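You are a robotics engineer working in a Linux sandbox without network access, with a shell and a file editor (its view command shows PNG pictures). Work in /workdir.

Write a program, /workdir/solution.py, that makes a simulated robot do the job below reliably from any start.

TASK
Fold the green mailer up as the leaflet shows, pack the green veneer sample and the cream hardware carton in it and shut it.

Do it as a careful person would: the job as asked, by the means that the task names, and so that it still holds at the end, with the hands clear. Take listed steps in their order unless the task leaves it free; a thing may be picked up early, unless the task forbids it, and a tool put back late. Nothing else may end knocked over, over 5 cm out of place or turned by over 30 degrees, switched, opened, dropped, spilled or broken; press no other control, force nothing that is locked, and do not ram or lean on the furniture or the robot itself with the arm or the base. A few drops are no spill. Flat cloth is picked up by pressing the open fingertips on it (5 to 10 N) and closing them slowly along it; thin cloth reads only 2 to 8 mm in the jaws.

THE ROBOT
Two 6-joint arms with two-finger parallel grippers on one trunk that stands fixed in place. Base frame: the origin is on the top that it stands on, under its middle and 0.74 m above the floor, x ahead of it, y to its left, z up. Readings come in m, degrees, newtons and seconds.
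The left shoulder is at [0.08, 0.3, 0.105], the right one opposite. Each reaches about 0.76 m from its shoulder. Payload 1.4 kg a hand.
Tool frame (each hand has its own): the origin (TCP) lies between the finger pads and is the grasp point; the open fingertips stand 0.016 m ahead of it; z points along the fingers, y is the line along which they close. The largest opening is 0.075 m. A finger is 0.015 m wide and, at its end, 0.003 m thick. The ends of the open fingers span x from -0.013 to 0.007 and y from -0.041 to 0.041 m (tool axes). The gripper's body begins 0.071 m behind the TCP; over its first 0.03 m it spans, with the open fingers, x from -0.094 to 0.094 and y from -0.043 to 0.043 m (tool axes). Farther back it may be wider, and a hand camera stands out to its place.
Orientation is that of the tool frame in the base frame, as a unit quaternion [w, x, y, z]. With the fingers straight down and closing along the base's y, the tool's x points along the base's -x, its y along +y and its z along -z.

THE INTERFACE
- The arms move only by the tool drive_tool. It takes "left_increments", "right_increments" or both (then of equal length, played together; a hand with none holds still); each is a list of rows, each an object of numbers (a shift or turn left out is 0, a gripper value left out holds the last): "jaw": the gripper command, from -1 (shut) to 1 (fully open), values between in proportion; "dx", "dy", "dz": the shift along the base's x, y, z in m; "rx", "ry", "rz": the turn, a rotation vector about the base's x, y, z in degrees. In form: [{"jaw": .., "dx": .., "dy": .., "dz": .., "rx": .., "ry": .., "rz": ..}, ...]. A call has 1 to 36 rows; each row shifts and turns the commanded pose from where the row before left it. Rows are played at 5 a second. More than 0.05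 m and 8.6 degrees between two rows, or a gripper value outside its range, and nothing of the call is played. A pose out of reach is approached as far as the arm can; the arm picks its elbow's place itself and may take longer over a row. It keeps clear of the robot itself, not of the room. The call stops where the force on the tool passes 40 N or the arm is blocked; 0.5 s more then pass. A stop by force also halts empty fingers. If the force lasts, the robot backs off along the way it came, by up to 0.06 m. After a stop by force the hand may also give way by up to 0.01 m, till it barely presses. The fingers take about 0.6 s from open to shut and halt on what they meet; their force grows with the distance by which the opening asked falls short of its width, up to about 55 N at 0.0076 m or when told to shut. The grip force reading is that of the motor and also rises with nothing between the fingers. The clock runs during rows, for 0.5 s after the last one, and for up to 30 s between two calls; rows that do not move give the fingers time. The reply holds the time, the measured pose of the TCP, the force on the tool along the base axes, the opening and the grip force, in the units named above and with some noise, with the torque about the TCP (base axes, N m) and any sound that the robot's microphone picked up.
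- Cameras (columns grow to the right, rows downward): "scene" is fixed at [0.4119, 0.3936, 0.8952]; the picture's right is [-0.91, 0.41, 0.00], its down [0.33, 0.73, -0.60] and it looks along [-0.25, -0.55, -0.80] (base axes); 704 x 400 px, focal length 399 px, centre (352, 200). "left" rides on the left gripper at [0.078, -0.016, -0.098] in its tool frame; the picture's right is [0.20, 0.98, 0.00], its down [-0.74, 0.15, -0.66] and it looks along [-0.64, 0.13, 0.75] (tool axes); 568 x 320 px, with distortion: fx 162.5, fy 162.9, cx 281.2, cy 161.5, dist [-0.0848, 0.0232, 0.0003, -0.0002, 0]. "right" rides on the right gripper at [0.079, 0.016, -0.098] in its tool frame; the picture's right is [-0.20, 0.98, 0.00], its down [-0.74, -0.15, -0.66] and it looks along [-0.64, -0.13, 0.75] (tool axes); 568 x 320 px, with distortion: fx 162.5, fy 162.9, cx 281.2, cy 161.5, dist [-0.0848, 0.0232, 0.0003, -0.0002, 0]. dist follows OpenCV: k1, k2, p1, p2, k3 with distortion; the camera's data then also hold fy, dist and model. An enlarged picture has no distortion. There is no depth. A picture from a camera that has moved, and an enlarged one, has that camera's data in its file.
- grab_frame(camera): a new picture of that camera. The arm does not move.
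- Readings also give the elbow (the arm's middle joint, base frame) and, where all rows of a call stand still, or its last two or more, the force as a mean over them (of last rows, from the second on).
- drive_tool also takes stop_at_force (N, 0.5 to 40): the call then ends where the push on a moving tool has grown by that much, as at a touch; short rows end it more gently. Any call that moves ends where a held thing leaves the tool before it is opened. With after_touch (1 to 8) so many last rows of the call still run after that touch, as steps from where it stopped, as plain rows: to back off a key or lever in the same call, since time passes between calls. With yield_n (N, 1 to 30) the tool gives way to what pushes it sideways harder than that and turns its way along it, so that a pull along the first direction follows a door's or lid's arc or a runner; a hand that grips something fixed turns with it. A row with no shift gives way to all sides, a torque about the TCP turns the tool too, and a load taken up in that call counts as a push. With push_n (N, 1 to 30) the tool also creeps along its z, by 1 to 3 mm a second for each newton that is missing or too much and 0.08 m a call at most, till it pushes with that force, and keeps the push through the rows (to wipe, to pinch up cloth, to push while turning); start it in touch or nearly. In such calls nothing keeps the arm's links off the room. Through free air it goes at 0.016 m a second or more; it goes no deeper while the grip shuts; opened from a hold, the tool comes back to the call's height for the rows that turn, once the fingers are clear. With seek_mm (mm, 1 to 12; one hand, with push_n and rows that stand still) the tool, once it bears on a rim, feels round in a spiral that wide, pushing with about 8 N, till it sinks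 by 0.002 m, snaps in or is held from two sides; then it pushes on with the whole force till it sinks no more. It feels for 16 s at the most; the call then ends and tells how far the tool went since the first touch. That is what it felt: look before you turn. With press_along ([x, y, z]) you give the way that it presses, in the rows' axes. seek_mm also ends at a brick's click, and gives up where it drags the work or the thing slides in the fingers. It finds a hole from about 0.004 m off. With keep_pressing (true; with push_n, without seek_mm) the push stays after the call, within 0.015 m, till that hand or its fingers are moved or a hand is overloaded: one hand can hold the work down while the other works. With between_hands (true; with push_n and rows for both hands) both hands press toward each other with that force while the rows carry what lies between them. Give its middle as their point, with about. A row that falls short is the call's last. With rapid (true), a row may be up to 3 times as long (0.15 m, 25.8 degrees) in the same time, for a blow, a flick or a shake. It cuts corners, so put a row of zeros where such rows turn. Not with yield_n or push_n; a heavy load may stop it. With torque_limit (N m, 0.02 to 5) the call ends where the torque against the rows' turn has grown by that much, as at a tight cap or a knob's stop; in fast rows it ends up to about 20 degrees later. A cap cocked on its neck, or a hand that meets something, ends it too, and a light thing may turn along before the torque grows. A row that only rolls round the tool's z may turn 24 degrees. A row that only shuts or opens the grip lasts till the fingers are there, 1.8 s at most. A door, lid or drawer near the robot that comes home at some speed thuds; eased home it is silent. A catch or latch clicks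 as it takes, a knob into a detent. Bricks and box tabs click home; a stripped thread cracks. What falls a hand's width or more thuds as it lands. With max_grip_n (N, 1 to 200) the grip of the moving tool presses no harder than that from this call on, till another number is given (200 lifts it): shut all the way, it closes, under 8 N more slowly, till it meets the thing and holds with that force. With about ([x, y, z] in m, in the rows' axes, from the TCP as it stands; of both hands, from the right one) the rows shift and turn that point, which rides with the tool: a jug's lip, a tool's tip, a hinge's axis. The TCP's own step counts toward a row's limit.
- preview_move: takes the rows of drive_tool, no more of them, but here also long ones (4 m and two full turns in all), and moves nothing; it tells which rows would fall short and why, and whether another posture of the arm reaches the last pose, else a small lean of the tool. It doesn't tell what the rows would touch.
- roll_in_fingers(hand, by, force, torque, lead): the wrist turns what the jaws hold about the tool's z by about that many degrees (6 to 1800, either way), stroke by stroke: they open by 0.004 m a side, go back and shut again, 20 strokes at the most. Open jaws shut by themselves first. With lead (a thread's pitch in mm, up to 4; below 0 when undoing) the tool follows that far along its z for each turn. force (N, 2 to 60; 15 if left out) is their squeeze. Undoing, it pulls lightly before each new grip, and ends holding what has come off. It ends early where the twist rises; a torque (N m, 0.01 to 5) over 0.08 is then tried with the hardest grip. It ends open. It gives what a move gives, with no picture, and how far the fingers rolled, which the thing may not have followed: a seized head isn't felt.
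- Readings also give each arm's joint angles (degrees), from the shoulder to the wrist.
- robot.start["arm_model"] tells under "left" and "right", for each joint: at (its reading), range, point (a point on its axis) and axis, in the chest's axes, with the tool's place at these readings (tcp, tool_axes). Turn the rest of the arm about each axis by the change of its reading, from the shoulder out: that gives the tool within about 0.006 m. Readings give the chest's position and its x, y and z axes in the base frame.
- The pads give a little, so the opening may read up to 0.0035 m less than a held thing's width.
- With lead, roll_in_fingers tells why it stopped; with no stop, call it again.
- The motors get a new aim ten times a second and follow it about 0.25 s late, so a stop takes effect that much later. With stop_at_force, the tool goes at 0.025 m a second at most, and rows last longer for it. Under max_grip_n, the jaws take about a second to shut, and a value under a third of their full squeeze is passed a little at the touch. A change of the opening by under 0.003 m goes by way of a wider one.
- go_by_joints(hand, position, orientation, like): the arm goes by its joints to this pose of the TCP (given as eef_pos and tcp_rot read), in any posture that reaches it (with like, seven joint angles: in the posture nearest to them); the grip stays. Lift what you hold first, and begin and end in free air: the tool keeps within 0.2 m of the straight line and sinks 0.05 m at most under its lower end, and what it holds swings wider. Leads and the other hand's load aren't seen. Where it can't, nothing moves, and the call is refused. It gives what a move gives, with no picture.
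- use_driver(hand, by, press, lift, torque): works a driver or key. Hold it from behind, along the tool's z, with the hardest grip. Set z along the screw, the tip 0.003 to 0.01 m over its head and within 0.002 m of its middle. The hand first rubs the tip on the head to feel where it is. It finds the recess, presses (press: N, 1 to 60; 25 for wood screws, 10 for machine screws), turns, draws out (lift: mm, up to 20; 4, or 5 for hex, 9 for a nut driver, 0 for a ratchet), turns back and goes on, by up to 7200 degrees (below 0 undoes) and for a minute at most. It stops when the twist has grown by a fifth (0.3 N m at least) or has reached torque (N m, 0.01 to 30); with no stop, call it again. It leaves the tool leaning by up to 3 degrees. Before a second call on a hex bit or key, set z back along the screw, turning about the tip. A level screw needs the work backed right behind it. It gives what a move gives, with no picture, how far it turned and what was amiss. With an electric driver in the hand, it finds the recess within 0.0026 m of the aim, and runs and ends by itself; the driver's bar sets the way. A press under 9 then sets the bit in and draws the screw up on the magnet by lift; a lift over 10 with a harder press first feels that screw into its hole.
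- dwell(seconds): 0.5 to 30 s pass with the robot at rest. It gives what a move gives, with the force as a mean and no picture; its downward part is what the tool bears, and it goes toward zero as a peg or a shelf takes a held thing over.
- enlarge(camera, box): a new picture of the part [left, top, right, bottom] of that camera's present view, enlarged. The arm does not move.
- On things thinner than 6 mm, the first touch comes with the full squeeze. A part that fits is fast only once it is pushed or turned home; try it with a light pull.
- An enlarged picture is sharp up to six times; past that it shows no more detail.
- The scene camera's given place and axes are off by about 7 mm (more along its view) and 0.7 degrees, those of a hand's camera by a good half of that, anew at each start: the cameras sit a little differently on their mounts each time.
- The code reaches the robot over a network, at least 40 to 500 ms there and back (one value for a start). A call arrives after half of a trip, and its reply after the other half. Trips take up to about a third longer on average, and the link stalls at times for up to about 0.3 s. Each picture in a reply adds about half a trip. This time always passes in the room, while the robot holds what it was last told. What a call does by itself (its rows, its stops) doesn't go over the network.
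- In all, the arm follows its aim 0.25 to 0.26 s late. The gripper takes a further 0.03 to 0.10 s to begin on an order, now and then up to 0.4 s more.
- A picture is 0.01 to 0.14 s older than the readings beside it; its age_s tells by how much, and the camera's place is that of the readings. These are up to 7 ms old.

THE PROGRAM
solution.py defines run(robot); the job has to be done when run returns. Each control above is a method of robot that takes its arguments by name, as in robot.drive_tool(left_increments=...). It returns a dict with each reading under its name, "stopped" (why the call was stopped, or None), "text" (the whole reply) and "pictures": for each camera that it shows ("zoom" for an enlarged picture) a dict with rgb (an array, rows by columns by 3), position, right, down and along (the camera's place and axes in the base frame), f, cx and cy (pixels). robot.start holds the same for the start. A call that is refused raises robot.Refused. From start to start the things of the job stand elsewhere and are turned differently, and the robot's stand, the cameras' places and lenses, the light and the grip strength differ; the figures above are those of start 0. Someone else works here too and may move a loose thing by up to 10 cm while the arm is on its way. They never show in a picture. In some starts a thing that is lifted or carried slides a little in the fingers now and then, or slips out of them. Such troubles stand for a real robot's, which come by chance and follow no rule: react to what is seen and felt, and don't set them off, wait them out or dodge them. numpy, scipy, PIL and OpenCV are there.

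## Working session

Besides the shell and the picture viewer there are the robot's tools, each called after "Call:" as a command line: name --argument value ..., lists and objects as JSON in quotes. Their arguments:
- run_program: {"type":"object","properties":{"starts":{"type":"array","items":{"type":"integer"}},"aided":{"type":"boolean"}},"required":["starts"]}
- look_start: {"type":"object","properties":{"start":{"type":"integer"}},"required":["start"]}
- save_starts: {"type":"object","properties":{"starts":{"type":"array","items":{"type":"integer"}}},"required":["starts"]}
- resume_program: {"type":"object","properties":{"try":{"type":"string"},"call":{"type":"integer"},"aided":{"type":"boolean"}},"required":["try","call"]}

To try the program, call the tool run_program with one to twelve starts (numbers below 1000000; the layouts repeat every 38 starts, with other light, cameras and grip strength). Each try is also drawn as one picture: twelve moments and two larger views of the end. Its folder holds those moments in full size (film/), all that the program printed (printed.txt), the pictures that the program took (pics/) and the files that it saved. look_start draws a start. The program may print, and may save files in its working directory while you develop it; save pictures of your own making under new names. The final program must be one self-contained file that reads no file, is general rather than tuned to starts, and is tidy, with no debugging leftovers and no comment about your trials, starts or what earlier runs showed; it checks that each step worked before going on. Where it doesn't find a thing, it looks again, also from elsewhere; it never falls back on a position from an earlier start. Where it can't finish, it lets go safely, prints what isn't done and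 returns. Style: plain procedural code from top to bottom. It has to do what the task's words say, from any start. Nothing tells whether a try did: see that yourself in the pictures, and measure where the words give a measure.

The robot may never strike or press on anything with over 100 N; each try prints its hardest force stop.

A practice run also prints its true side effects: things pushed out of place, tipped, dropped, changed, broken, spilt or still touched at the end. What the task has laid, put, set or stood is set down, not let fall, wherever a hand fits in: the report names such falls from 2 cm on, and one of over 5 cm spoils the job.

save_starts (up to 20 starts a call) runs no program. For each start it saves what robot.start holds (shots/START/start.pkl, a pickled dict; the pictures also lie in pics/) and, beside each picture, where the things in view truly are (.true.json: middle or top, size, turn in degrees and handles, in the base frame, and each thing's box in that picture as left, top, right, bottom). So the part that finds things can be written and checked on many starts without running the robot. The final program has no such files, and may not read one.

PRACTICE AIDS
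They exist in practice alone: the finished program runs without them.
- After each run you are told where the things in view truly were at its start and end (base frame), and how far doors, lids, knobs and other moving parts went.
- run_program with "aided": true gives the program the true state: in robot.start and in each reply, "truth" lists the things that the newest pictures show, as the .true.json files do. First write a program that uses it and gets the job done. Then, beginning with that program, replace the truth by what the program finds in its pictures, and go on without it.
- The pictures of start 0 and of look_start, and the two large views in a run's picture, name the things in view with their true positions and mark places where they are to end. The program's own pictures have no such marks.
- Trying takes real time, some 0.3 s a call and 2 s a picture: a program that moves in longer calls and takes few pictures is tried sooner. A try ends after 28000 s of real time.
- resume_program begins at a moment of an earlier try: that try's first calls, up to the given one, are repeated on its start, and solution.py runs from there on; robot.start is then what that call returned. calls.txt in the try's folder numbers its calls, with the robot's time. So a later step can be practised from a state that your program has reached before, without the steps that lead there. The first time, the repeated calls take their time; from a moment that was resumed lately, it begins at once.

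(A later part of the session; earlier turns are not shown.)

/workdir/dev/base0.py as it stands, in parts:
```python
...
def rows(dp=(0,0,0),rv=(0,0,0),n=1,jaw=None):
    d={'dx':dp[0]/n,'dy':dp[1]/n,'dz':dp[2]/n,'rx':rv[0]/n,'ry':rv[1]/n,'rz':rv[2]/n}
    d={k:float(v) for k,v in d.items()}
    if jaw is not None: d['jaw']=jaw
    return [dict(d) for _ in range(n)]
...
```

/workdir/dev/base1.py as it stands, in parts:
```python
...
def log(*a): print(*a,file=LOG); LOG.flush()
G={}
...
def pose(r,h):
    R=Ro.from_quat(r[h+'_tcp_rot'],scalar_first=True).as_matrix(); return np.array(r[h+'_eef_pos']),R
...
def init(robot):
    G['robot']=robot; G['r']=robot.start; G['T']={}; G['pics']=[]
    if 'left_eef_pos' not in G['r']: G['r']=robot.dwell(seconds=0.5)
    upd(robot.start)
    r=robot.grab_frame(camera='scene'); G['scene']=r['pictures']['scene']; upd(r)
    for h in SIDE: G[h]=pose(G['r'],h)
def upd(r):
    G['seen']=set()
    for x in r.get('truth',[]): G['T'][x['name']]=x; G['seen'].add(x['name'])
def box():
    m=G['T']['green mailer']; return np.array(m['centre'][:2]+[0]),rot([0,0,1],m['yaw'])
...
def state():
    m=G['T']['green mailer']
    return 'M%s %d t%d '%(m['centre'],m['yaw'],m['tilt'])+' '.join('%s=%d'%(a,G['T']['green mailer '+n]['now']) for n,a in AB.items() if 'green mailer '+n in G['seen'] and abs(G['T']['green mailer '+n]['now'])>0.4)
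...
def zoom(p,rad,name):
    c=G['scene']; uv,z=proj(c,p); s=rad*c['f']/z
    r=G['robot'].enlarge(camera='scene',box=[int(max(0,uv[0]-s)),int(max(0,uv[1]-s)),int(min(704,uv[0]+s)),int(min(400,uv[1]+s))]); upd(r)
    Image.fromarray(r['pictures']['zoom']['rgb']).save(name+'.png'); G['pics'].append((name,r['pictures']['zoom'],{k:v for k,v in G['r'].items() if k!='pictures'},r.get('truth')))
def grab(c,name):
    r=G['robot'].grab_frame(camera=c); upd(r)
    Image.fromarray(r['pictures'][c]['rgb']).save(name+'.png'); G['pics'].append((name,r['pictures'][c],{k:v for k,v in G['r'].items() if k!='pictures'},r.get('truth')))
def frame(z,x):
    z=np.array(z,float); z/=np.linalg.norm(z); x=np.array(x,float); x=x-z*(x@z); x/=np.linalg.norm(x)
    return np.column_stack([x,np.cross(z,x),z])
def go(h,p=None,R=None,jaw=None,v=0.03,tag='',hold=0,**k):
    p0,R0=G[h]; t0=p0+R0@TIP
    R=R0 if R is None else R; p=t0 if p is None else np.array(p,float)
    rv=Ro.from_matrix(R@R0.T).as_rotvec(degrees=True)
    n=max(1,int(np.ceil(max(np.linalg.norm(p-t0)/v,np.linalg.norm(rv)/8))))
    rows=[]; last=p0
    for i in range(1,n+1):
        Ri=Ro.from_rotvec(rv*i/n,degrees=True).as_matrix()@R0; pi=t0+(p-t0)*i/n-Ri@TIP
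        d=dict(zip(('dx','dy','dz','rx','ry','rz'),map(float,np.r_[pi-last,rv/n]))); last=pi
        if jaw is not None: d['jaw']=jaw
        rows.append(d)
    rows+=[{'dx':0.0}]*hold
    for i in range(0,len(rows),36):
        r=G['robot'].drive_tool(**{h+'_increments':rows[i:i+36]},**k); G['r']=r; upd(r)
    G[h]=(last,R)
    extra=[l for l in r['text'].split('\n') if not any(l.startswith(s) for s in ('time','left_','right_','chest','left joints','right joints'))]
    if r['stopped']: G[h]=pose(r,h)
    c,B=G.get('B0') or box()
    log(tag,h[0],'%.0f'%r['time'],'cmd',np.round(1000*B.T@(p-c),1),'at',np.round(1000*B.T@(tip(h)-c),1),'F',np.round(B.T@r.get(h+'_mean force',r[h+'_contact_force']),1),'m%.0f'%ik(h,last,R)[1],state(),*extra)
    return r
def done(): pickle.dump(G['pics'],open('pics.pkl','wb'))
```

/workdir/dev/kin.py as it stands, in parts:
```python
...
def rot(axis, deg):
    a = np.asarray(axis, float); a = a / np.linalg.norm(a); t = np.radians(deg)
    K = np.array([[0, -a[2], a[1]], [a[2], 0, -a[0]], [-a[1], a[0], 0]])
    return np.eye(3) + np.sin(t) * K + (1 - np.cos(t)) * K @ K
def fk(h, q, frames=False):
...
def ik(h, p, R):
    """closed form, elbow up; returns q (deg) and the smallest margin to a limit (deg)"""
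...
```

Call:
run_program --starts '[26]' --aided true

```text
start 26: the program ran to its end; ended at 32 s after 31 calls; force stops 0; side effects: sample box is still touched; picture: runs/005_start26/film.png
truly, at the start (base frame, m): green mailer middle [0.246, -0.018, 0.002], turned 49.0 degrees; green veneer sample middle [0.312, -0.277, 0.008], turned -155.0 degrees; green mailer inside top [0.243, -0.016, 0.003], turned 49.0 degrees; cream hardware carton middle [0.254, 0.339, 0.009], turned 5.0 degrees; green mailer right inner wall middle [0.373, 0.131, 0.002], turned to 0.0 degrees (shut 90.0, open 0.0); green mailer right wall top middle [0.352, 0.105, 0.002], turned to 0.0 degrees (shut 90.0, open 0.0); green mailer left front ear middle [0.233, -0.165, 0.002], turned to -0.0 degrees (shut 90.0, open 0.0); green mailer right back ear middle [0.259, 0.128, 0.002], turned to 0.0 degrees (shut 90.0, open 0.0); green mailer right outer wall middle [0.33, 0.08, 0.002], turned to -0.0 degrees (shut 90.0, open 0.0); green mailer front wall middle [0.312, -0.075, 0.002], turned to 0.0 degrees (shut 90.0, open 0.0); green mailer right lid wing middle [0.186, 0.177, 0.002], turned to 0.0 degrees (shut 90.0, open 0.0); green mailer right front ear middle [0.389, 0.017, 0.002], turned to -0.0 degrees (shut 90.0, open 0.0); green mailer left outer wall middle [0.162, -0.116, 0.002], turned to -0.0 degrees (shut 90.0, open 0.0); green mailer left wall top middle [0.14, -0.142, 0.002], turned to 0.0 degrees (shut 90.0, open 0.0); green mailer left inner wall middle [0.118, -0.167, 0.002], turned to 0.0 degrees (shut 90.0, open 0.0); green mailer back wall middle [0.18, 0.038, 0.002], turned to -0.0 degrees (shut 90.0, open 0.0)
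truly, at the end (base frame, m): green mailer middle [0.252, -0.028, 0.002], turned 49.0 degrees; green veneer sample middle [0.312, -0.277, 0.008], turned -155.0 degrees; green mailer inside top [0.249, -0.025, 0.003], turned 49.0 degrees; cream hardware carton middle [0.254, 0.339, 0.009], turned 5.0 degrees; green mailer right outer wall middle [0.337, 0.07, 0.002], turned to 0.0 degrees (shut 90.0, open 0.0); green mailer left front ear middle [0.238, -0.174, 0.002], turned to -0.0 degrees (shut 90.0, open 0.0); green mailer front wall middle [0.318, -0.085, 0.002], turned to 0.1 degrees (shut 90.0, open 0.0); green mailer right back ear middle [0.266, 0.119, 0.002], turned to 0.0 degrees (shut 90.0, open 0.0); green mailer right wall top middle [0.359, 0.095, 0.002], turned to -0.0 degrees (shut 90.0, open 0.0); green mailer back wall middle [0.186, 0.029, 0.002], turned to 0.0 degrees (shut 90.0, open 0.0); green mailer right front ear middle [0.395, 0.007, 0.002], turned to 0.0 degrees (shut 90.0, open 0.0); green mailer right inner wall middle [0.381, 0.12, 0.002], turned to -0.0 degrees (shut 90.0, open 0.0); green mailer left outer wall middle [0.167, -0.125, 0.002], turned to 0.1 degrees (shut 90.0, open 0.0); green mailer right lid wing middle [0.193, 0.168, 0.002], turned to 0.0 degrees (shut 90.0, open 0.0); green mailer lid middle [0.122, 0.085, 0.002], turned to -0.0 degrees (shut 90.0, open 0.0); green mailer left wall top middle [0.145, -0.151, 0.002], turned to -0.0 degrees (shut 90.0, open 0.0)
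truly, parts that move: green mailer right inner wall turns from 90 (shut) to 0 (open) degrees: 0 at the start, 0 to 0 on the way, -0 at the end; green mailer right wall top turns from 90 (shut) to 0 (open) degrees: 0 at the start, 0 to 0 on the way, -0 at the end; green mailer left front ear turns from 90 (shut) to 0 (open) degrees: -0 at the start, -0 to -0 on the way, -0 at the end; green mailer right back ear turns from 90 (shut) to 0 (open) degrees: 0 at the start, 0 to 0 on the way, 0 at the end; green mailer right outer wall turns from 90 (shut) to 0 (open) degrees: -0 at the start, -0 to -0 on the way, 0 at the end; green mailer front wall turns from 90 (shut) to 0 (open) degrees: 0 at the start, 0 to 0.1 on the way, 0.1 at the end; green mailer right lid wing turns from 90 (shut) to 0 (open) degrees: 0 at the start, 0 to 0 on the way, 0 at the end; green mailer right front ear turns from 90 (shut) to 0 (open) degrees: -0 at the start, -0 to -0 on the way, 0 at the end
```

```bash
cd /workdir && cat > dev/mont.py <<'E'
import sys, cv2, numpy as np, glob, os
# usage: mont.py [run|-] cols scale names...
d=sys.argv[1]
d=sorted(glob.glob('/workdir/runs/*'))[-1] if d=='-' else glob.glob('/workdir/runs/%03d_*'%int(d))[0]
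cols=int(sys.argv[2]); sc=float(sys.argv[3]); ims=[]
for n in sys.argv[4:]:
    for f in sorted(glob.glob(f'{d}/{n}.png')+glob.glob(f'{d}/{n}.jpg')):
        im=cv2.imread(f)
        if im.shape[1]==704 and os.environ.get('CROP','1')=='1': im=im[:,68:636]
        if im.shape[0]==320: im=im[::-1,::-1]
        im=(255*(im/255.)**0.75).astype(np.uint8)
        im=cv2.resize(im,None,fx=sc,fy=sc,interpolation=cv2.INTER_AREA if sc<1 else cv2.INTER_CUBIC)
        cv2.putText(im,os.path.basename(f)[:-4],(3,14),0,0.5,(0,255,255),1); ims.append(im)
w=max(i.shape[1] for i in ims); rows=[]
for k in range(0,len(ims),cols):
    hh=max(i.shape[0] for i in ims[k:k+cols]); R=np.zeros((hh,w*cols,3),np.uint8)
    for j,i in enumerate(ims[k:k+cols]): R[:i.shape[0],j*w:j*w+i.shape[1]]=i
    rows.append(R)
cv2.imwrite('/workdir/tmp/a.png',np.vstack(rows))
E
cat > lg <<'E'
#!/bin/bash
if [ -z "$1" ] || [ "$1" = "-" ]; then d=$(ls -d /workdir/runs/* | tail -1); else d=$(ls -d /workdir/runs/$(printf %03d $1)_*); fi
sed 's/  */ /g; s/\[ /[/g; s/ \]/]/g' $d/log.txt
E
chmod +x lg; ./lg; python3 dev/mont.py - 3 0.9 'l?' 'r?' 's?' ball
```

```text
 l 6 cmd [50. -0. 120.] at [51. 0. 119.9] F [1.1 0.4 -1.2] m42 M[0.246, -0.018, 0.002] 49 t0 
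 l 8 cmd [50. -0. 20.] at [50.6 -2. 22.5] F [0.1 -1.3 1.1] m50 M[0.246, -0.018, 0.002] 49 t0 
 l 10 cmd [50. -0. -18.] at [47.3 -12.4 12.2] F [2. 6.5 16.6] m45 M[0.252, -0.027, 0.002] 49 t0 
 r 12 cmd [-40. -135. 100.] at [-61.9 -186.5 99.8] F [0.9 -0.9 0.4] m-6 M[0.252, -0.027, 0.002] 49 t0 right hand out of reach, approached as far as the arm can: row 6 (row 6: joint 4 at its end (1 is at the shoulder); short by 0.01 m and 4.0 degrees)
 r 14 cmd [-40. -135. 20.] at [-61.4 -186.2 20.5] F [1.1 -0.5 0.4] m11 M[0.252, -0.027, 0.002] 49 t0 
 r 16 cmd [-40. -135. -3.] at [-62.2 -186.1 -1.3] F [-0.7 -0.1 1.4] m15 M[0.252, -0.027, 0.002] 49 t0 
 r 18 cmd [-40. -125. -3.] at [-61.4 -184.8 -1.3] F [-0.1 -3.7 3.4] m17 M[0.252, -0.027, 0.002] 49 t0 
 r 20 cmd [-40. -118. -3.] at [-60.2 -179.4 -1.3] F [0.4 -3.9 2.9] m18 M[0.252, -0.027, 0.002] 49 t0 
 r 22 cmd [-40. -112. -3.] at [-59.5 -174.4 -1.5] F [0.5 -3.7 2.9] m19 M[0.252, -0.027, 0.002] 49 t0 
 r 23 cmd [-40. -106. -3.] at [-58.6 -168.5 -1.3] F [1. -3.8 2.8] m20 M[0.252, -0.027, 0.002] 49 t0 
 r 25 cmd [-40. -106.3 1.4] at [-61.2 -163.5 0.4] F [0.2 -0.7 -0.2] m19 M[0.252, -0.028, 0.002] 49 t0 
 r 26 cmd [-40. -105.7 5.7] at [-63.3 -159.7 2.4] F [0.6 -0.5 -0.2] m18 M[0.252, -0.028, 0.002] 49 t0 
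 r 28 cmd [-40. -104.8 9.9] at [-64.4 -157.6 5.1] F [0.5 0. -0.3] m17 M[0.252, -0.028, 0.002] 49 t0 
 r 29 cmd [-40. -103.5 14.1] at [-65.3 -156.3 8.3] F [0.4 -0.3 -0.5] m17 M[0.252, -0.028, 0.002] 49 t0 
 r 31 cmd [-40. -99.8 22.] at [-64.7 -151.9 17.3] F [0. -0.5 -0.2] m16 M[0.252, -0.028, 0.002] 49 t0 
```

View /workdir/tmp/a.png

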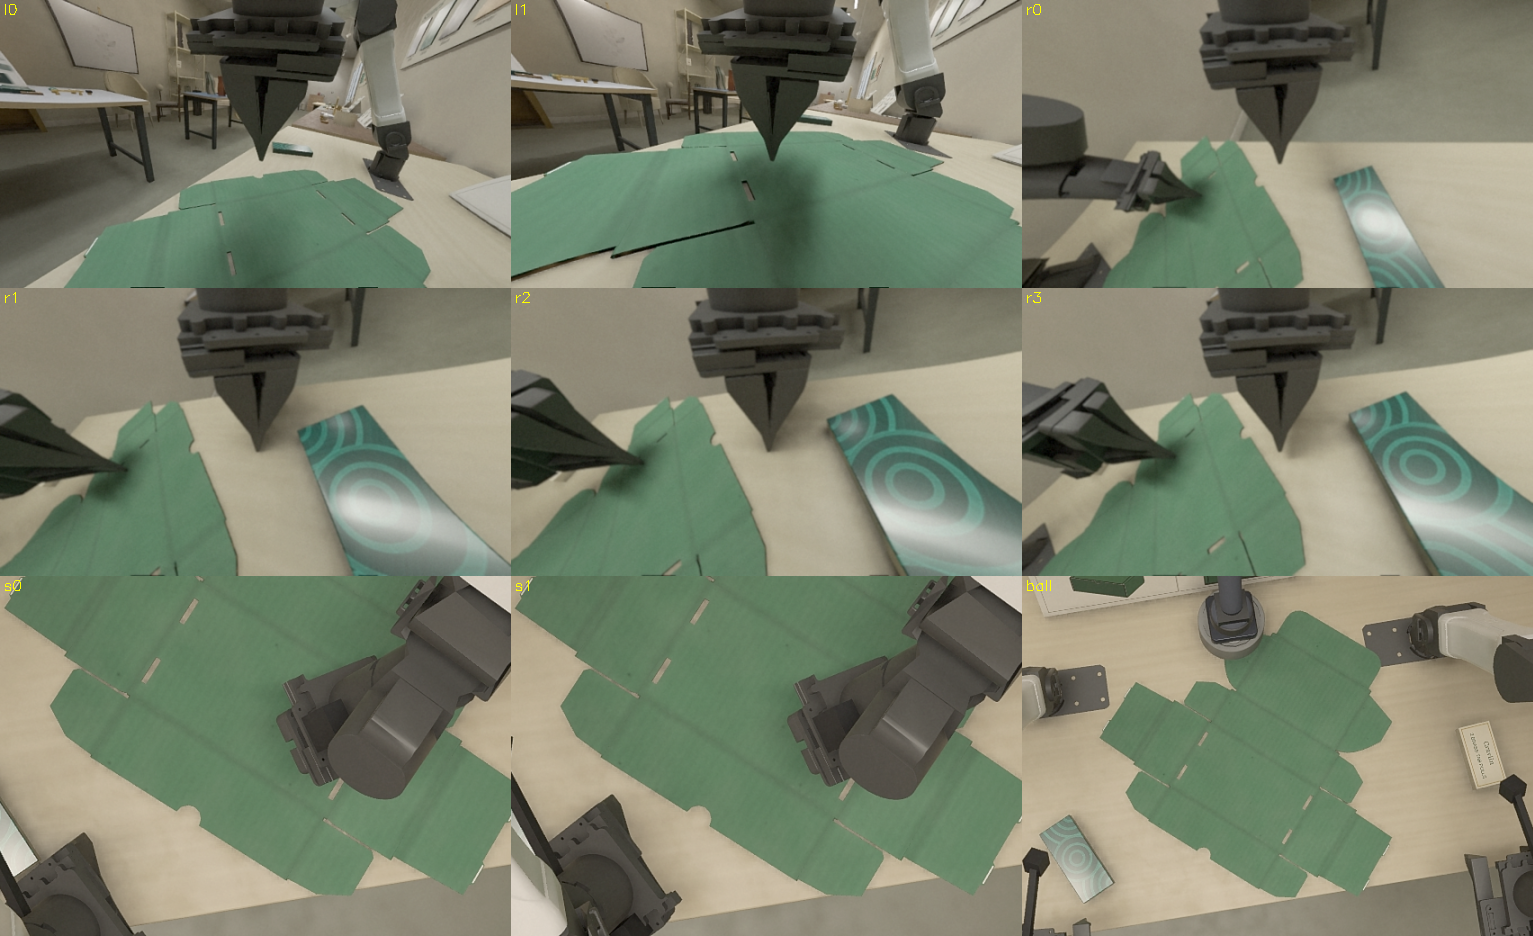

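```bash
cd /workdir && cat > tmp/rect.py <<'E'
import pickle, numpy as np, cv2, sys
sys.path.insert(0,'dev'); from kin import *
P=pickle.load(open('runs/005_start26/pics.pkl','rb'))
c=np.array([0.246,-0.018,0.003]); B=rot([0,0,1],49.3)
s=3.2
us=np.arange(-245,245,1/s)/1000; vs=np.arange(300,-135,-1/s)/1000
Ug,Vg=np.meshgrid(us,vs); X=c+Ug[...,None]*B[:,0]+Vg[...,None]*B[:,1]
out=np.zeros(Ug.shape+(3,),np.uint8)
for n,p,_,_ in [P[6]]+P[:6]:
    d=X-p['position']; z=d@p['along']; mx=(p['cx']-0.5+p['f']*(d@p['right'])/z).astype(np.float32); my=(p['cy']-0.5+p['f']*(d@p['down'])/z).astype(np.float32)
    im=cv2.remap(p['rgb'],mx,my,cv2.INTER_CUBIC); ok=(mx>1)&(mx<702)&(my>1)&(my<398); out[ok]=im[ok]
np.save('tmp/rect.npy',out)
f=cv2.GaussianBlur(out.astype(np.float32),(0,0),1); m=((f[...,0]<0.5*(70+170))&(f[...,1]-f[...,0]>5)).astype(np.uint8)
cs,hi=cv2.findContours(m,cv2.RETR_CCOMP,cv2.CHAIN_APPROX_NONE)
for k in sorted(cs,key=cv2.contourArea)[::-1][:7]:
    a=cv2.approxPolyDP(k,2.2,True)[:,0]
    print(len(a),[(round(float(x/s-245),1),round(float(300-y/s),1)) for x,y in a])
cv2.imwrite('tmp/a.png',out[...,::-1])
E
python3 tmp/rect.py
```

```text
131 [(48.1, 274.1), (40.6, 275.6), (-80.9, 275.3), (-88.1, 273.8), (-95.9, 268.8), (-100.3, 261.9), (-101.9, 255.0), (-101.9, 222.5), (-107.2, 220.0), (-107.2, 215.9), (-108.4, 213.8), (-118.4, 209.7), (-115.9, 196.6), (-115.9, 188.8), (-118.4, 176.2), (-121.6, 169.4), (-128.8, 159.4), (-137.5, 151.6), (-148.4, 145.9), (-140.6, 134.7), (-129.4, 123.8), (-122.5, 119.1), (-115.3, 115.9), (-108.1, 114.7), (-107.2, 113.1), (-108.4, 112.2), (-113.4, 112.2), (-115.9, 109.4), (-142.5, 107.2), (-165.6, 94.1), (-166.6, 91.9), (-166.2, 58.4), (-162.2, 54.1), (-115.6, 54.1), (-114.7, 52.5), (-117.5, 50.9), (-122.5, 52.2), (-178.4, 51.9), (-179.1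, 48.8), (-180.6, 47.5), (-244.1, 44.4), (-245.0, 34.4), (-245.0, 13.1), (-244.1, 11.9), (-245.0, -45.9), (-244.1, -46.9), (-243.4, -56.2), (-180.3, -59.1), (-179.1, -59.7), (-178.8, -62.8), (-177.8, -63.4), (-133.4, -63.8), (-122.5, -63.4), (-117.2, -62.2), (-114.4, -63.4), (-115.0, -65.3), (-162.5, -65.9), (-165.9, -69.7), (-165.3, -105.3), (-141.2, -118.8), (-116.6, -120.3), (-113.4, -122.5), (-33.1, -122.5), (-29.7, -121.9), (-28.1, -116.9), (-24.1, -112.8), (-19.4, -111.2), (-13.1, -112.8), (-9.1, -116.9), (-7.2, -122.2), (75.6, -121.9), (78.1, -119.7), (102.5, -118.1), (127.5, -104.1), (127.5, -68.4), (123.8, -64.7), (77.2, -65.0), (76.2, -63.8), (77.2, -62.2), (138.8, -62.8), (140.3, -62.2), (140.6, -59.1), (141.6, -58.4), (197.2, -56.2), (205.0, -55.0), (205.0, -46.2), (207.8, -42.5), (205.6, -42.5), (205.6, -26.2), (206.9, -25.3), (204.4, -22.8), (204.4, 13.4), (206.9, 15.9), (205.3, 16.6), (205.3, 32.8), (206.6, 33.8), (204.4, 35.9), (203.8, 45.3), (141.2, 48.1), (140.0, 49.4), (140.0, 51.6), (138.4, 52.5), (84.1, 52.5), (78.4, 51.2), (75.9, 52.8), (76.9, 54.4), (123.1, 54.4), (127.2, 58.8), (126.6, 94.1), (102.8, 107.5), (76.9, 109.4), (74.4, 112.2), (69.4, 112.2), (67.8, 113.4), (69.4, 115.0), (76.2, 115.9), (81.2, 118.1), (92.2, 125.3), (101.6, 135.0), (110.3, 146.9), (118.4, 160.6), (118.4, 193.4), (117.8, 195.9), (67.8, 214.4), (67.5, 219.7), (65.6, 221.2), (63.1, 221.2), (61.9, 223.4), (62.2, 245.6), (60.6, 261.9), (55.6, 269.4)]
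5 [(-226.9, 251.2), (-243.8, 241.2), (-238.8, 235.0), (-236.2, 234.7), (-223.8, 245.3)]
7 [(-111.2, -23.1), (-108.1, -24.4), (-108.1, -46.2), (-109.1, -47.2), (-112.2, -47.2), (-113.1, -45.6), (-113.1, -25.0)]
7 [(70.9, 36.2), (73.8, 35.9), (74.7, 34.4), (74.1, 12.5), (70.6, 12.5), (69.7, 13.8), (69.7, 35.0)]
6 [(70.9, -22.8), (74.7, -23.8), (75.0, -45.3), (73.4, -46.9), (70.0, -45.9), (70.0, -23.8)]
6 [(-109.4, 35.9), (-108.4, 35.3), (-108.4, 13.1), (-111.9, 11.9), (-113.1, 12.8), (-113.1, 35.0)]
3 [(-126.9, 205.3), (-128.4, 202.2), (-126.2, 203.8)]
```

View /workdir/tmp/a.png

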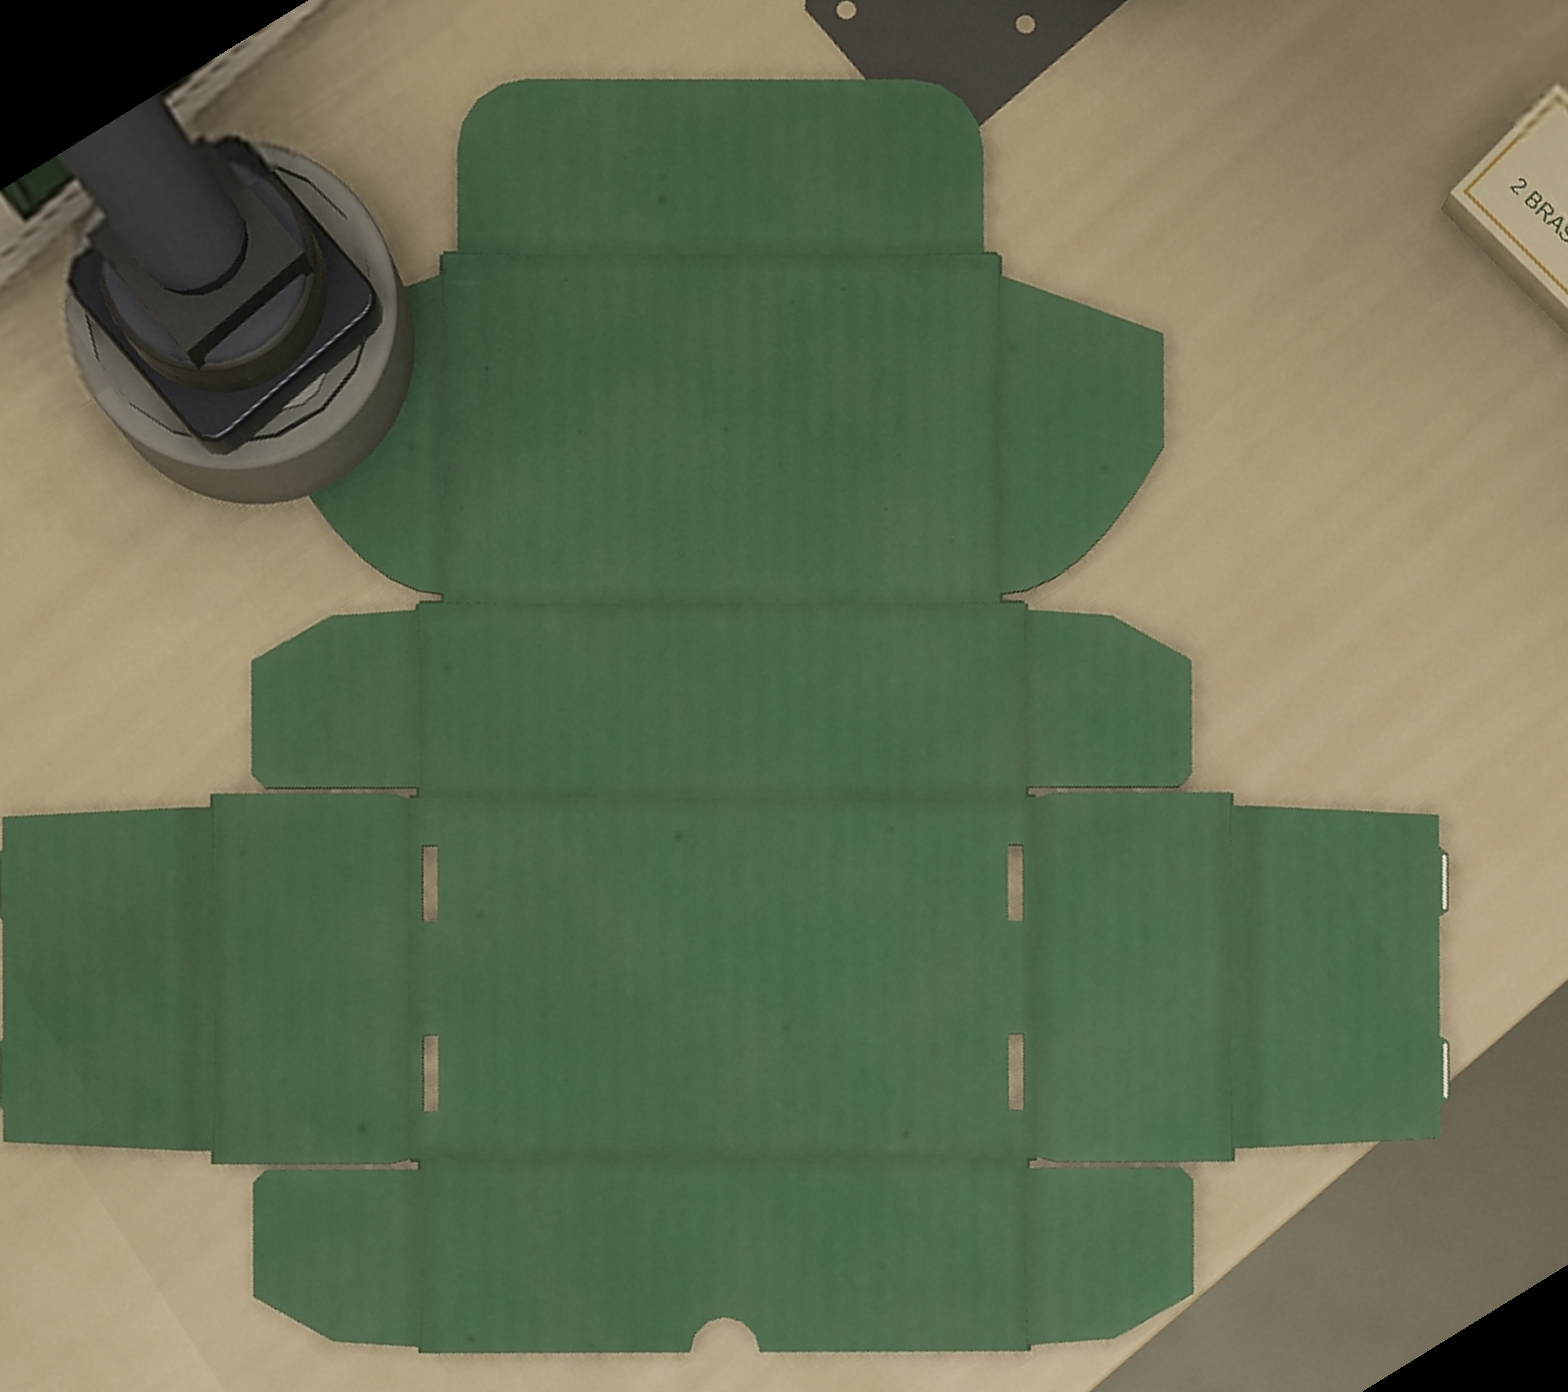

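```bash
cd /workdir
python3 - <<'E'
import sys; sys.path.insert(0,'/workdir/dev')
from kin import *
np.set_printoptions(precision=2,suppress=True,linewidth=150)
R=Ro.from_quat([-0.017,0.0,1.0,0.003],scalar_first=True).as_matrix()
for k,q,F in ((7,[-46.4,20.3,106.2,54.9,91.1,-46.3],[1.29,-0.17,10.65]),(10,[-46.4,20.1,106.7,54.3,91.4,-46.2],[2.2,0.98,18.24]),(14,[-45.8,20.0,107.6,53.5,92.6,-45.5],[1.3,2.74,28.27])):
    qc,_=ik('right',np.array([0.2475,-0.5461,0.0376-0.005*k]),R)
    p,Rt,Fr=fk('right',q,True); t=p+Rt@[-0.003,0,0.016]
    tau=np.array([np.cross(a,t-o)@F for o,a in Fr]); print(np.array(q)-qc,tau,tau/np.radians(np.array(q)-qc))
E
cat > dev/e3.py <<'E'
def run(robot):
    init(robot); c,B=box(); G['B0']=(c,B); W=lambda *p:c+B@np.array(p)
    Z=np.array([0,0,1.]); U,V=B[:,0],B[:,1]
    RL=frame(-Z+0.2*np.array([0.3,-0.95,0]),[-0.3,0.95,0])
    go('left',W(0.07,0.03,0.10),RL,jaw=-1)
    go('left',W(0.07,0.03,0.02)); go('left',W(0.07,0.03,-0.015),v=0.01,hold=2)
    log(G['r']['left_joint angles'],ik('left',*G['left']),G['r']['left_mean force'],G['r']['left_moment'])
    c,B=box(); G['B0']=(c,B)
    t=np.radians(30)
    RR=frame(-Z*np.cos(t)+V*np.sin(t),-U)
    go('right',W(-0.04,-0.135,0.05),RR,jaw=-1)
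    go('right',W(-0.04,-0.135,0.02)); go('right',W(-0.04,-0.135,-0.004),v=0.005,hold=2); grab('right','r1')
    for v in (-0.125,-0.118,-0.112,-0.106,-0.1): go('right',W(-0.04,v,-0.004),v=0.003,hold=2)
    grab('right','r2')
    arc=lambda a,r,dz=0:W(-0.04,-0.0565-r*np.cos(np.radians(a)),dz+r*np.sin(np.radians(a)))
    for a in (5,10,15,20,25,30): go('right',arc(a,0.045,-0.003),v=0.003,hold=2)
    grab('right','r3'); zoom(W(0,-0.06,0),0.15,'s1')
    for a in (5,45,5,60,20,75,30,60,90,60,30,60,90,110,90,50,90,110,130,110,90,60): go('right',arc(a,0.045),v=0.005,hold=2,tag=str(a))
    grab('right','r4')
    G['r']=robot.dwell(seconds=20); upd(G['r']); log(state())
    done()
E
python3 - <<'E'
s=open('/workdir/dev/base1.py').read()
s=s.replace("if r['stopped']: G[h]=pose(r,h)","if r['stopped'] or 'out of reach' in r['text']: G[h]=pose(r,h)")
open('/workdir/dev/base1.py','w').write(s)
E
cat dev/kin.py dev/base1.py dev/e3.py > solution.py
```

```text
[-0.22 -1.29 -1.62  2.72 -0.07 -0.14] [ 0.29 -3.19 -2.47  0.11  0.21 -0.  ] [ -74.31  141.48   87.18    2.32 -174.84    2.07]
[-0.22 -2.99 -2.79  5.28  0.23 -0.04] [ 0.73 -5.37 -3.91  0.4   0.21  0.04] [-189.28  102.93   80.37    4.35   51.54  -58.8 ]
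[ 0.38 -5.33 -3.82  8.65  1.43  0.66] [ 0.83 -8.01 -5.2   1.22  0.54  0.09] [126.06  86.07  77.98   8.08  21.79   7.92]
```

Call:
run_program --starts '[26]' --aided true

```text
start 26: the program ran to its end; ended at 100 s after 46 calls; force stops 0; side effects: sample box is still touched; picture: runs/006_start26/film.png
truly, at the start (base frame, m): green mailer middle [0.246, -0.018, 0.002], turned 49.0 degrees; green veneer sample middle [0.312, -0.277, 0.008], turned -155.0 degrees; green mailer inside top [0.243, -0.016, 0.003], turned 49.0 degrees; cream hardware carton middle [0.254, 0.339, 0.009], turned 5.0 degrees; green mailer right inner wall middle [0.373, 0.131, 0.002], turned to 0.0 degrees (shut 90.0, open 0.0); green mailer right wall top middle [0.352, 0.105, 0.002], turned to 0.0 degrees (shut 90.0, open 0.0); green mailer left front ear middle [0.233, -0.165, 0.002], turned to -0.0 degrees (shut 90.0, open 0.0); green mailer right back ear middle [0.259, 0.128, 0.002], turned to 0.0 degrees (shut 90.0, open 0.0); green mailer right outer wall middle [0.33, 0.08, 0.002], turned to -0.0 degrees (shut 90.0, open 0.0); green mailer front wall middle [0.312, -0.075, 0.002], turned to 0.0 degrees (shut 90.0, open 0.0); green mailer right lid wing middle [0.186, 0.177, 0.002], turned to 0.0 degrees (shut 90.0, open 0.0); green mailer right front ear middle [0.389, 0.017, 0.002], turned to -0.0 degrees (shut 90.0, open 0.0); green mailer left outer wall middle [0.162, -0.116, 0.002], turned to -0.0 degrees (shut 90.0, open 0.0); green mailer left wall top middle [0.14, -0.142, 0.002], turned to 0.0 degrees (shut 90.0, open 0.0); green mailer left inner wall middle [0.118, -0.167, 0.002], turned to 0.0 degrees (shut 90.0, open 0.0);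 green mailer back wall middle [0.18, 0.038, 0.002], turned to -0.0 degrees (shut 90.0, open 0.0)
truly, at the end (base frame, m): green mailer middle [0.241, -0.017, 0.002], turned 46.0 degrees; green veneer sample middle [0.312, -0.277, 0.008], turned -155.0 degrees; green mailer inside top [0.238, -0.015, 0.003], turned 46.0 degrees; cream hardware carton middle [0.254, 0.339, 0.009], turned 5.0 degrees; green mailer right outer wall middle [0.33, 0.076, 0.002], turned to 0.0 degrees (shut 90.0, open 0.0); green mailer right back ear middle [0.262, 0.129, 0.002], turned to 0.0 degrees (shut 90.0, open 0.0); green mailer front wall middle [0.304, -0.077, 0.002], turned to -0.0 degrees (shut 90.0, open 0.0); green mailer right wall top middle [0.353, 0.101, 0.002], turned to -0.0 degrees (shut 90.0, open 0.0); green mailer left front ear middle [0.221, -0.163, 0.002], turned to 0.0 degrees (shut 90.0, open 0.0); green mailer back wall middle [0.178, 0.043, 0.002], turned to 0.0 degrees (shut 90.0, open 0.0); green mailer right inner wall middle [0.376, 0.125, 0.002], turned to -0.0 degrees (shut 90.0, open 0.0); green mailer right front ear middle [0.386, 0.011, 0.002], turned to 0.0 degrees (shut 90.0, open 0.0); green mailer left outer wall middle [0.152, -0.111, 0.002], turned to -0.0 degrees (shut 90.0, open 0.0); green mailer right lid wing middle [0.191, 0.181, 0.002], turned to 0.0 degrees (shut 90.0, open 0.0); green mailer lid middle [0.116, 0.101, 0.002], turned to -0.0 degrees (shut 90.0, open 0.0); green mailer left wall top middle [0.129, -0.135, 0.002], turned to -0.0 degrees (shut 90.0, open 0.0)
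truly, parts that move: green mailer right inner wall turns from 90 (shut) to 0 (open) degrees: 0 at the start, 0 to 0 on the way, -0 at the end; green mailer right wall top turns from 90 (shut) to 0 (open) degrees: 0 at the start, 0 to 0 on the way, -0 at the end; green mailer left front ear turns from 90 (shut) to 0 (open) degrees: -0 at the start, -0 to -0 on the way, 0 at the end; green mailer right back ear turns from 90 (shut) to 0 (open) degrees: 0 at the start, 0 to 0 on the way, 0 at the end; green mailer right outer wall turns from 90 (shut) to 0 (open) degrees: -0 at the start, -0 to -0 on the way, 0 at the end; green mailer front wall turns from 90 (shut) to 0 (open) degrees: 0 at the start, 0 to 0 on the way, -0 at the end; green mailer right lid wing turns from 90 (shut) to 0 (open) degrees: 0 at the start, 0 to 0 on the way, 0 at the end; green mailer right front ear turns from 90 (shut) to 0 (open) degrees: -0 at the start, -0 to -0 on the way, 0 at the end
```

```bash
cd /workdir && ./lg; python3 dev/mont.py - 3 0.8 'r?' 's?'
```

```text
 l 3 cmd [70. 30. 100.] at [70.8 32.1 100.1] F [0.9 0.3 -0.8] m24 M[0.246, -0.018, 0.002] 49 t0 
 l 4 cmd [70. 30. 20.] at [70.2 28.5 22.2] F [0.2 -0.6 0.3] m42 M[0.246, -0.018, 0.002] 49 t0 
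 l 6 cmd [70. 30. -15.] at [70.1 28.9 6.1] F [-0.2 1.5 15.6] m49 M[0.246, -0.018, 0.002] 49 t0 
[49.8, 12.6, 0.0, 113.8, 42.2, 85.7, -22.1] (array([49.8651, 15.1627, 115.7813, 38.6337, 85.6917, -22.2162]), np.float64(49.366312513438935)) [-1.28, 0.83, 15.58] [0.13, 0.09, 0.03]
 r 8 cmd [-40. -135. 50.] at [-39.8 -137. 51.7] F [0.8 0.8 0.2] m8 M[0.246, -0.018, 0.002] 49 t0 
 r 9 cmd [-40. -135. 20.] at [-38.8 -136.7 21.4] F [0.7 -0.3 0.4] m15 M[0.246, -0.018, 0.002] 49 t0 
 r 11 cmd [-40. -135. -4.] at [-39.9 -136. -1.1] F [0.1 -0.4 2.7] m19 M[0.246, -0.018, 0.002] 49 t0 
 r 14 cmd [-40. -125. -4.] at [-39.3 -134. -0.9] F [0.8 -4.2 3.7] m21 M[0.246, -0.018, 0.002] 49 t0 
 r 15 cmd [-40. -118. -4.] at [-38.4 -127.2 -1.1] F [1.1 -3.3 2.8] m21 M[0.246, -0.018, 0.002] 49 t0 
 r 17 cmd [-40. -112. -4.] at [-37.4 -121.7 -1.] F [0.9 -3.8 3.] m22 M[0.246, -0.018, 0.002] 49 t0 
 r 18 cmd [-40. -106. -4.] at [-36.9 -119. -0.8] F [0.8 -5.2 3.7] m23 M[0.246, -0.018, 0.002] 49 t0 
 r 20 cmd [-40. -100. -4.] at [-36.5 -118.2 -0.7] F [0.5 -6.2 4.9] m24 M[0.246, -0.018, 0.002] 49 t0 
 r 22 cmd [-40. -101.3 0.9] at [-35.8 -115.4 -0.4] F [0. -2.9 0.6] m23 M[0.243, -0.018, 0.002] 48 t0 
 r 23 cmd [-40. -100.8 4.8] at [-36.9 -113.1 -0.] F [0.6 -2.2 0.] m22 M[0.241, -0.017, 0.002] 47 t0 
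 r 25 cmd [-40. -100. 8.6] at [-38.9 -104. 4.1] F [0.6 -0.2 0.1] m21 M[0.241, -0.017, 0.002] 47 t0 
 r 26 cmd [-40. -98.8 12.4] at [-41.7 -101.4 8.7] F [0.3 0.2 -0.1] m21 M[0.241, -0.017, 0.002] 47 t0 
 r 28 cmd [-40. -97.3 16.] at [-42.2 -99.1 12.5] F [-0.3 -0.6 -0.2] m20 M[0.241, -0.017, 0.002] 47 t0 
 r 29 cmd [-40. -95.5 19.5] at [-42.6 -97.5 15.5] F [0.1 0.3 -0.8] m20 M[0.241, -0.017, 0.002] 47 t0 
5 r 32 cmd [-40. -101.3 3.9] at [-40.2 -101.6 5.5] F [-0.3 0.4 -0.2] m22 M[0.241, -0.017, 0.002] 47 t0 
45 r 34 cmd [-40. -88.3 31.8] at [-42.4 -90. 28.5] F [-0. -0.1 -0.4] m18 M[0.241, -0.017, 0.002] 47 t0 
5 r 37 cmd [-40. -101.3 3.9] at [-39.2 -100.7 6.1] F [-0.2 -0.1 1.] m22 M[0.241, -0.017, 0.002] 47 t0 
60 r 40 cmd [-40. -79. 39.] at [-41.6 -80.3 35.4] F [-0.2 0.4 -0.7] m18 M[0.241, -0.017, 0.002] 47 t0 
20 r 42 cmd [-40. -98.8 15.4] at [-41. -96.5 17.7] F [0.2 0.1 0.1] m20 M[0.241, -0.017, 0.002] 47 t0 
75 r 45 cmd [-40. -68.1 43.5] at [-41. -70.5 40.5] F [0.4 -0.2 -0.4] m18 M[0.241, -0.017, 0.002] 47 t0 
30 r 48 cmd [-40. -95.5 22.5] at [-43.2 -92.9 23.5] F [-0.6 0.4 0.2] m19 M[0.241, -0.017, 0.002] 47 t0 
60 r 50 cmd [-40. -79. 39.] at [-42.3 -80.7 35.6] F [0.6 -0.7 -0.2] m18 M[0.241, -0.017, 0.002] 47 t0 
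90 r 52 cmd [-40. -56.5 45.] at [-42.4 -57.3 43.] F [1.2 -0.6 0.2] m19 M[0.241, -0.017, 0.002] 47 t0 
60 r 54 cmd [-40. -79. 39.] at [-41.7 -77.5 38.5] F [-1.1 0.7 0.1] m18 M[0.241, -0.017, 0.002] 47 t0 
30 r 56 cmd [-40. -95.5 22.5] at [-43.1 -92.4 23.6] F [-0.7 0.6 0.2] m19 M[0.241, -0.017, 0.002] 47 t0 
60 r 58 cmd [-40. -79. 39.] at [-42.1 -80. 35.7] F [0.3 -0.1 -0.3] m18 M[0.241, -0.017, 0.002] 47 t0 
90 r 60 cmd [-40. -56.5 45.] at [-42.3 -57.4 43.7] F [0.8 -1. 0.3] m19 M[0.241, -0.017, 0.002] 47 t0 
110 r 62 cmd [-40. -41.1 42.3] at [-42. -42.3 40.7] F [0.4 -0.5 0.3] m21 M[0.241, -0.017, 0.002] 47 t0 
90 r 64 cmd [-40. -56.5 45.] at [-42. -55.4 44.5] F [-0.9 0.5 -0.4] m19 M[0.241, -0.017, 0.002] 47 t0 
50 r 66 cmd [-40. -85.4 34.5] at [-41.4 -82.9 34.2] F [-0.6 0.6 -0.3] m18 M[0.241, -0.017, 0.002] 47 t0 
90 r 69 cmd [-40. -56.5 45.] at [-42.1 -57.7 42.8] F [0.8 -0.6 0.3] m19 M[0.241, -0.017, 0.002] 47 t0 
110 r 71 cmd [-40. -41.1 42.3] at [-42.2 -42.1 40.2] F [1.2 -0.7 0.] m21 M[0.241, -0.017, 0.002] 47 t0 
130 r 73 cmd [-40. -27.6 34.5] at [-42.6 -29.3 32.] F [0.7 -0.4 -0.] m24 M[0.241, -0.017, 0.002] 47 t0 
110 r 74 cmd [-40. -41.1 42.3] at [-41.7 -40. 40.5] F [-0.8 0.3 -0.4] m21 M[0.241, -0.017, 0.002] 47 t0 
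90 r 76 cmd [-40. -56.5 45.] at [-41.9 -54.7 44.6] F [-0.7 0.5 -0.4] m19 M[0.241, -0.017, 0.002] 47 t0 
60 r 78 cmd [-40. -79. 39.] at [-42.2 -77.4 39.] F [-0.7 0.5 -0.4] m18 M[0.241, -0.017, 0.002] 47 t0 
M[0.241, -0.017, 0.002] 46 t0 
```

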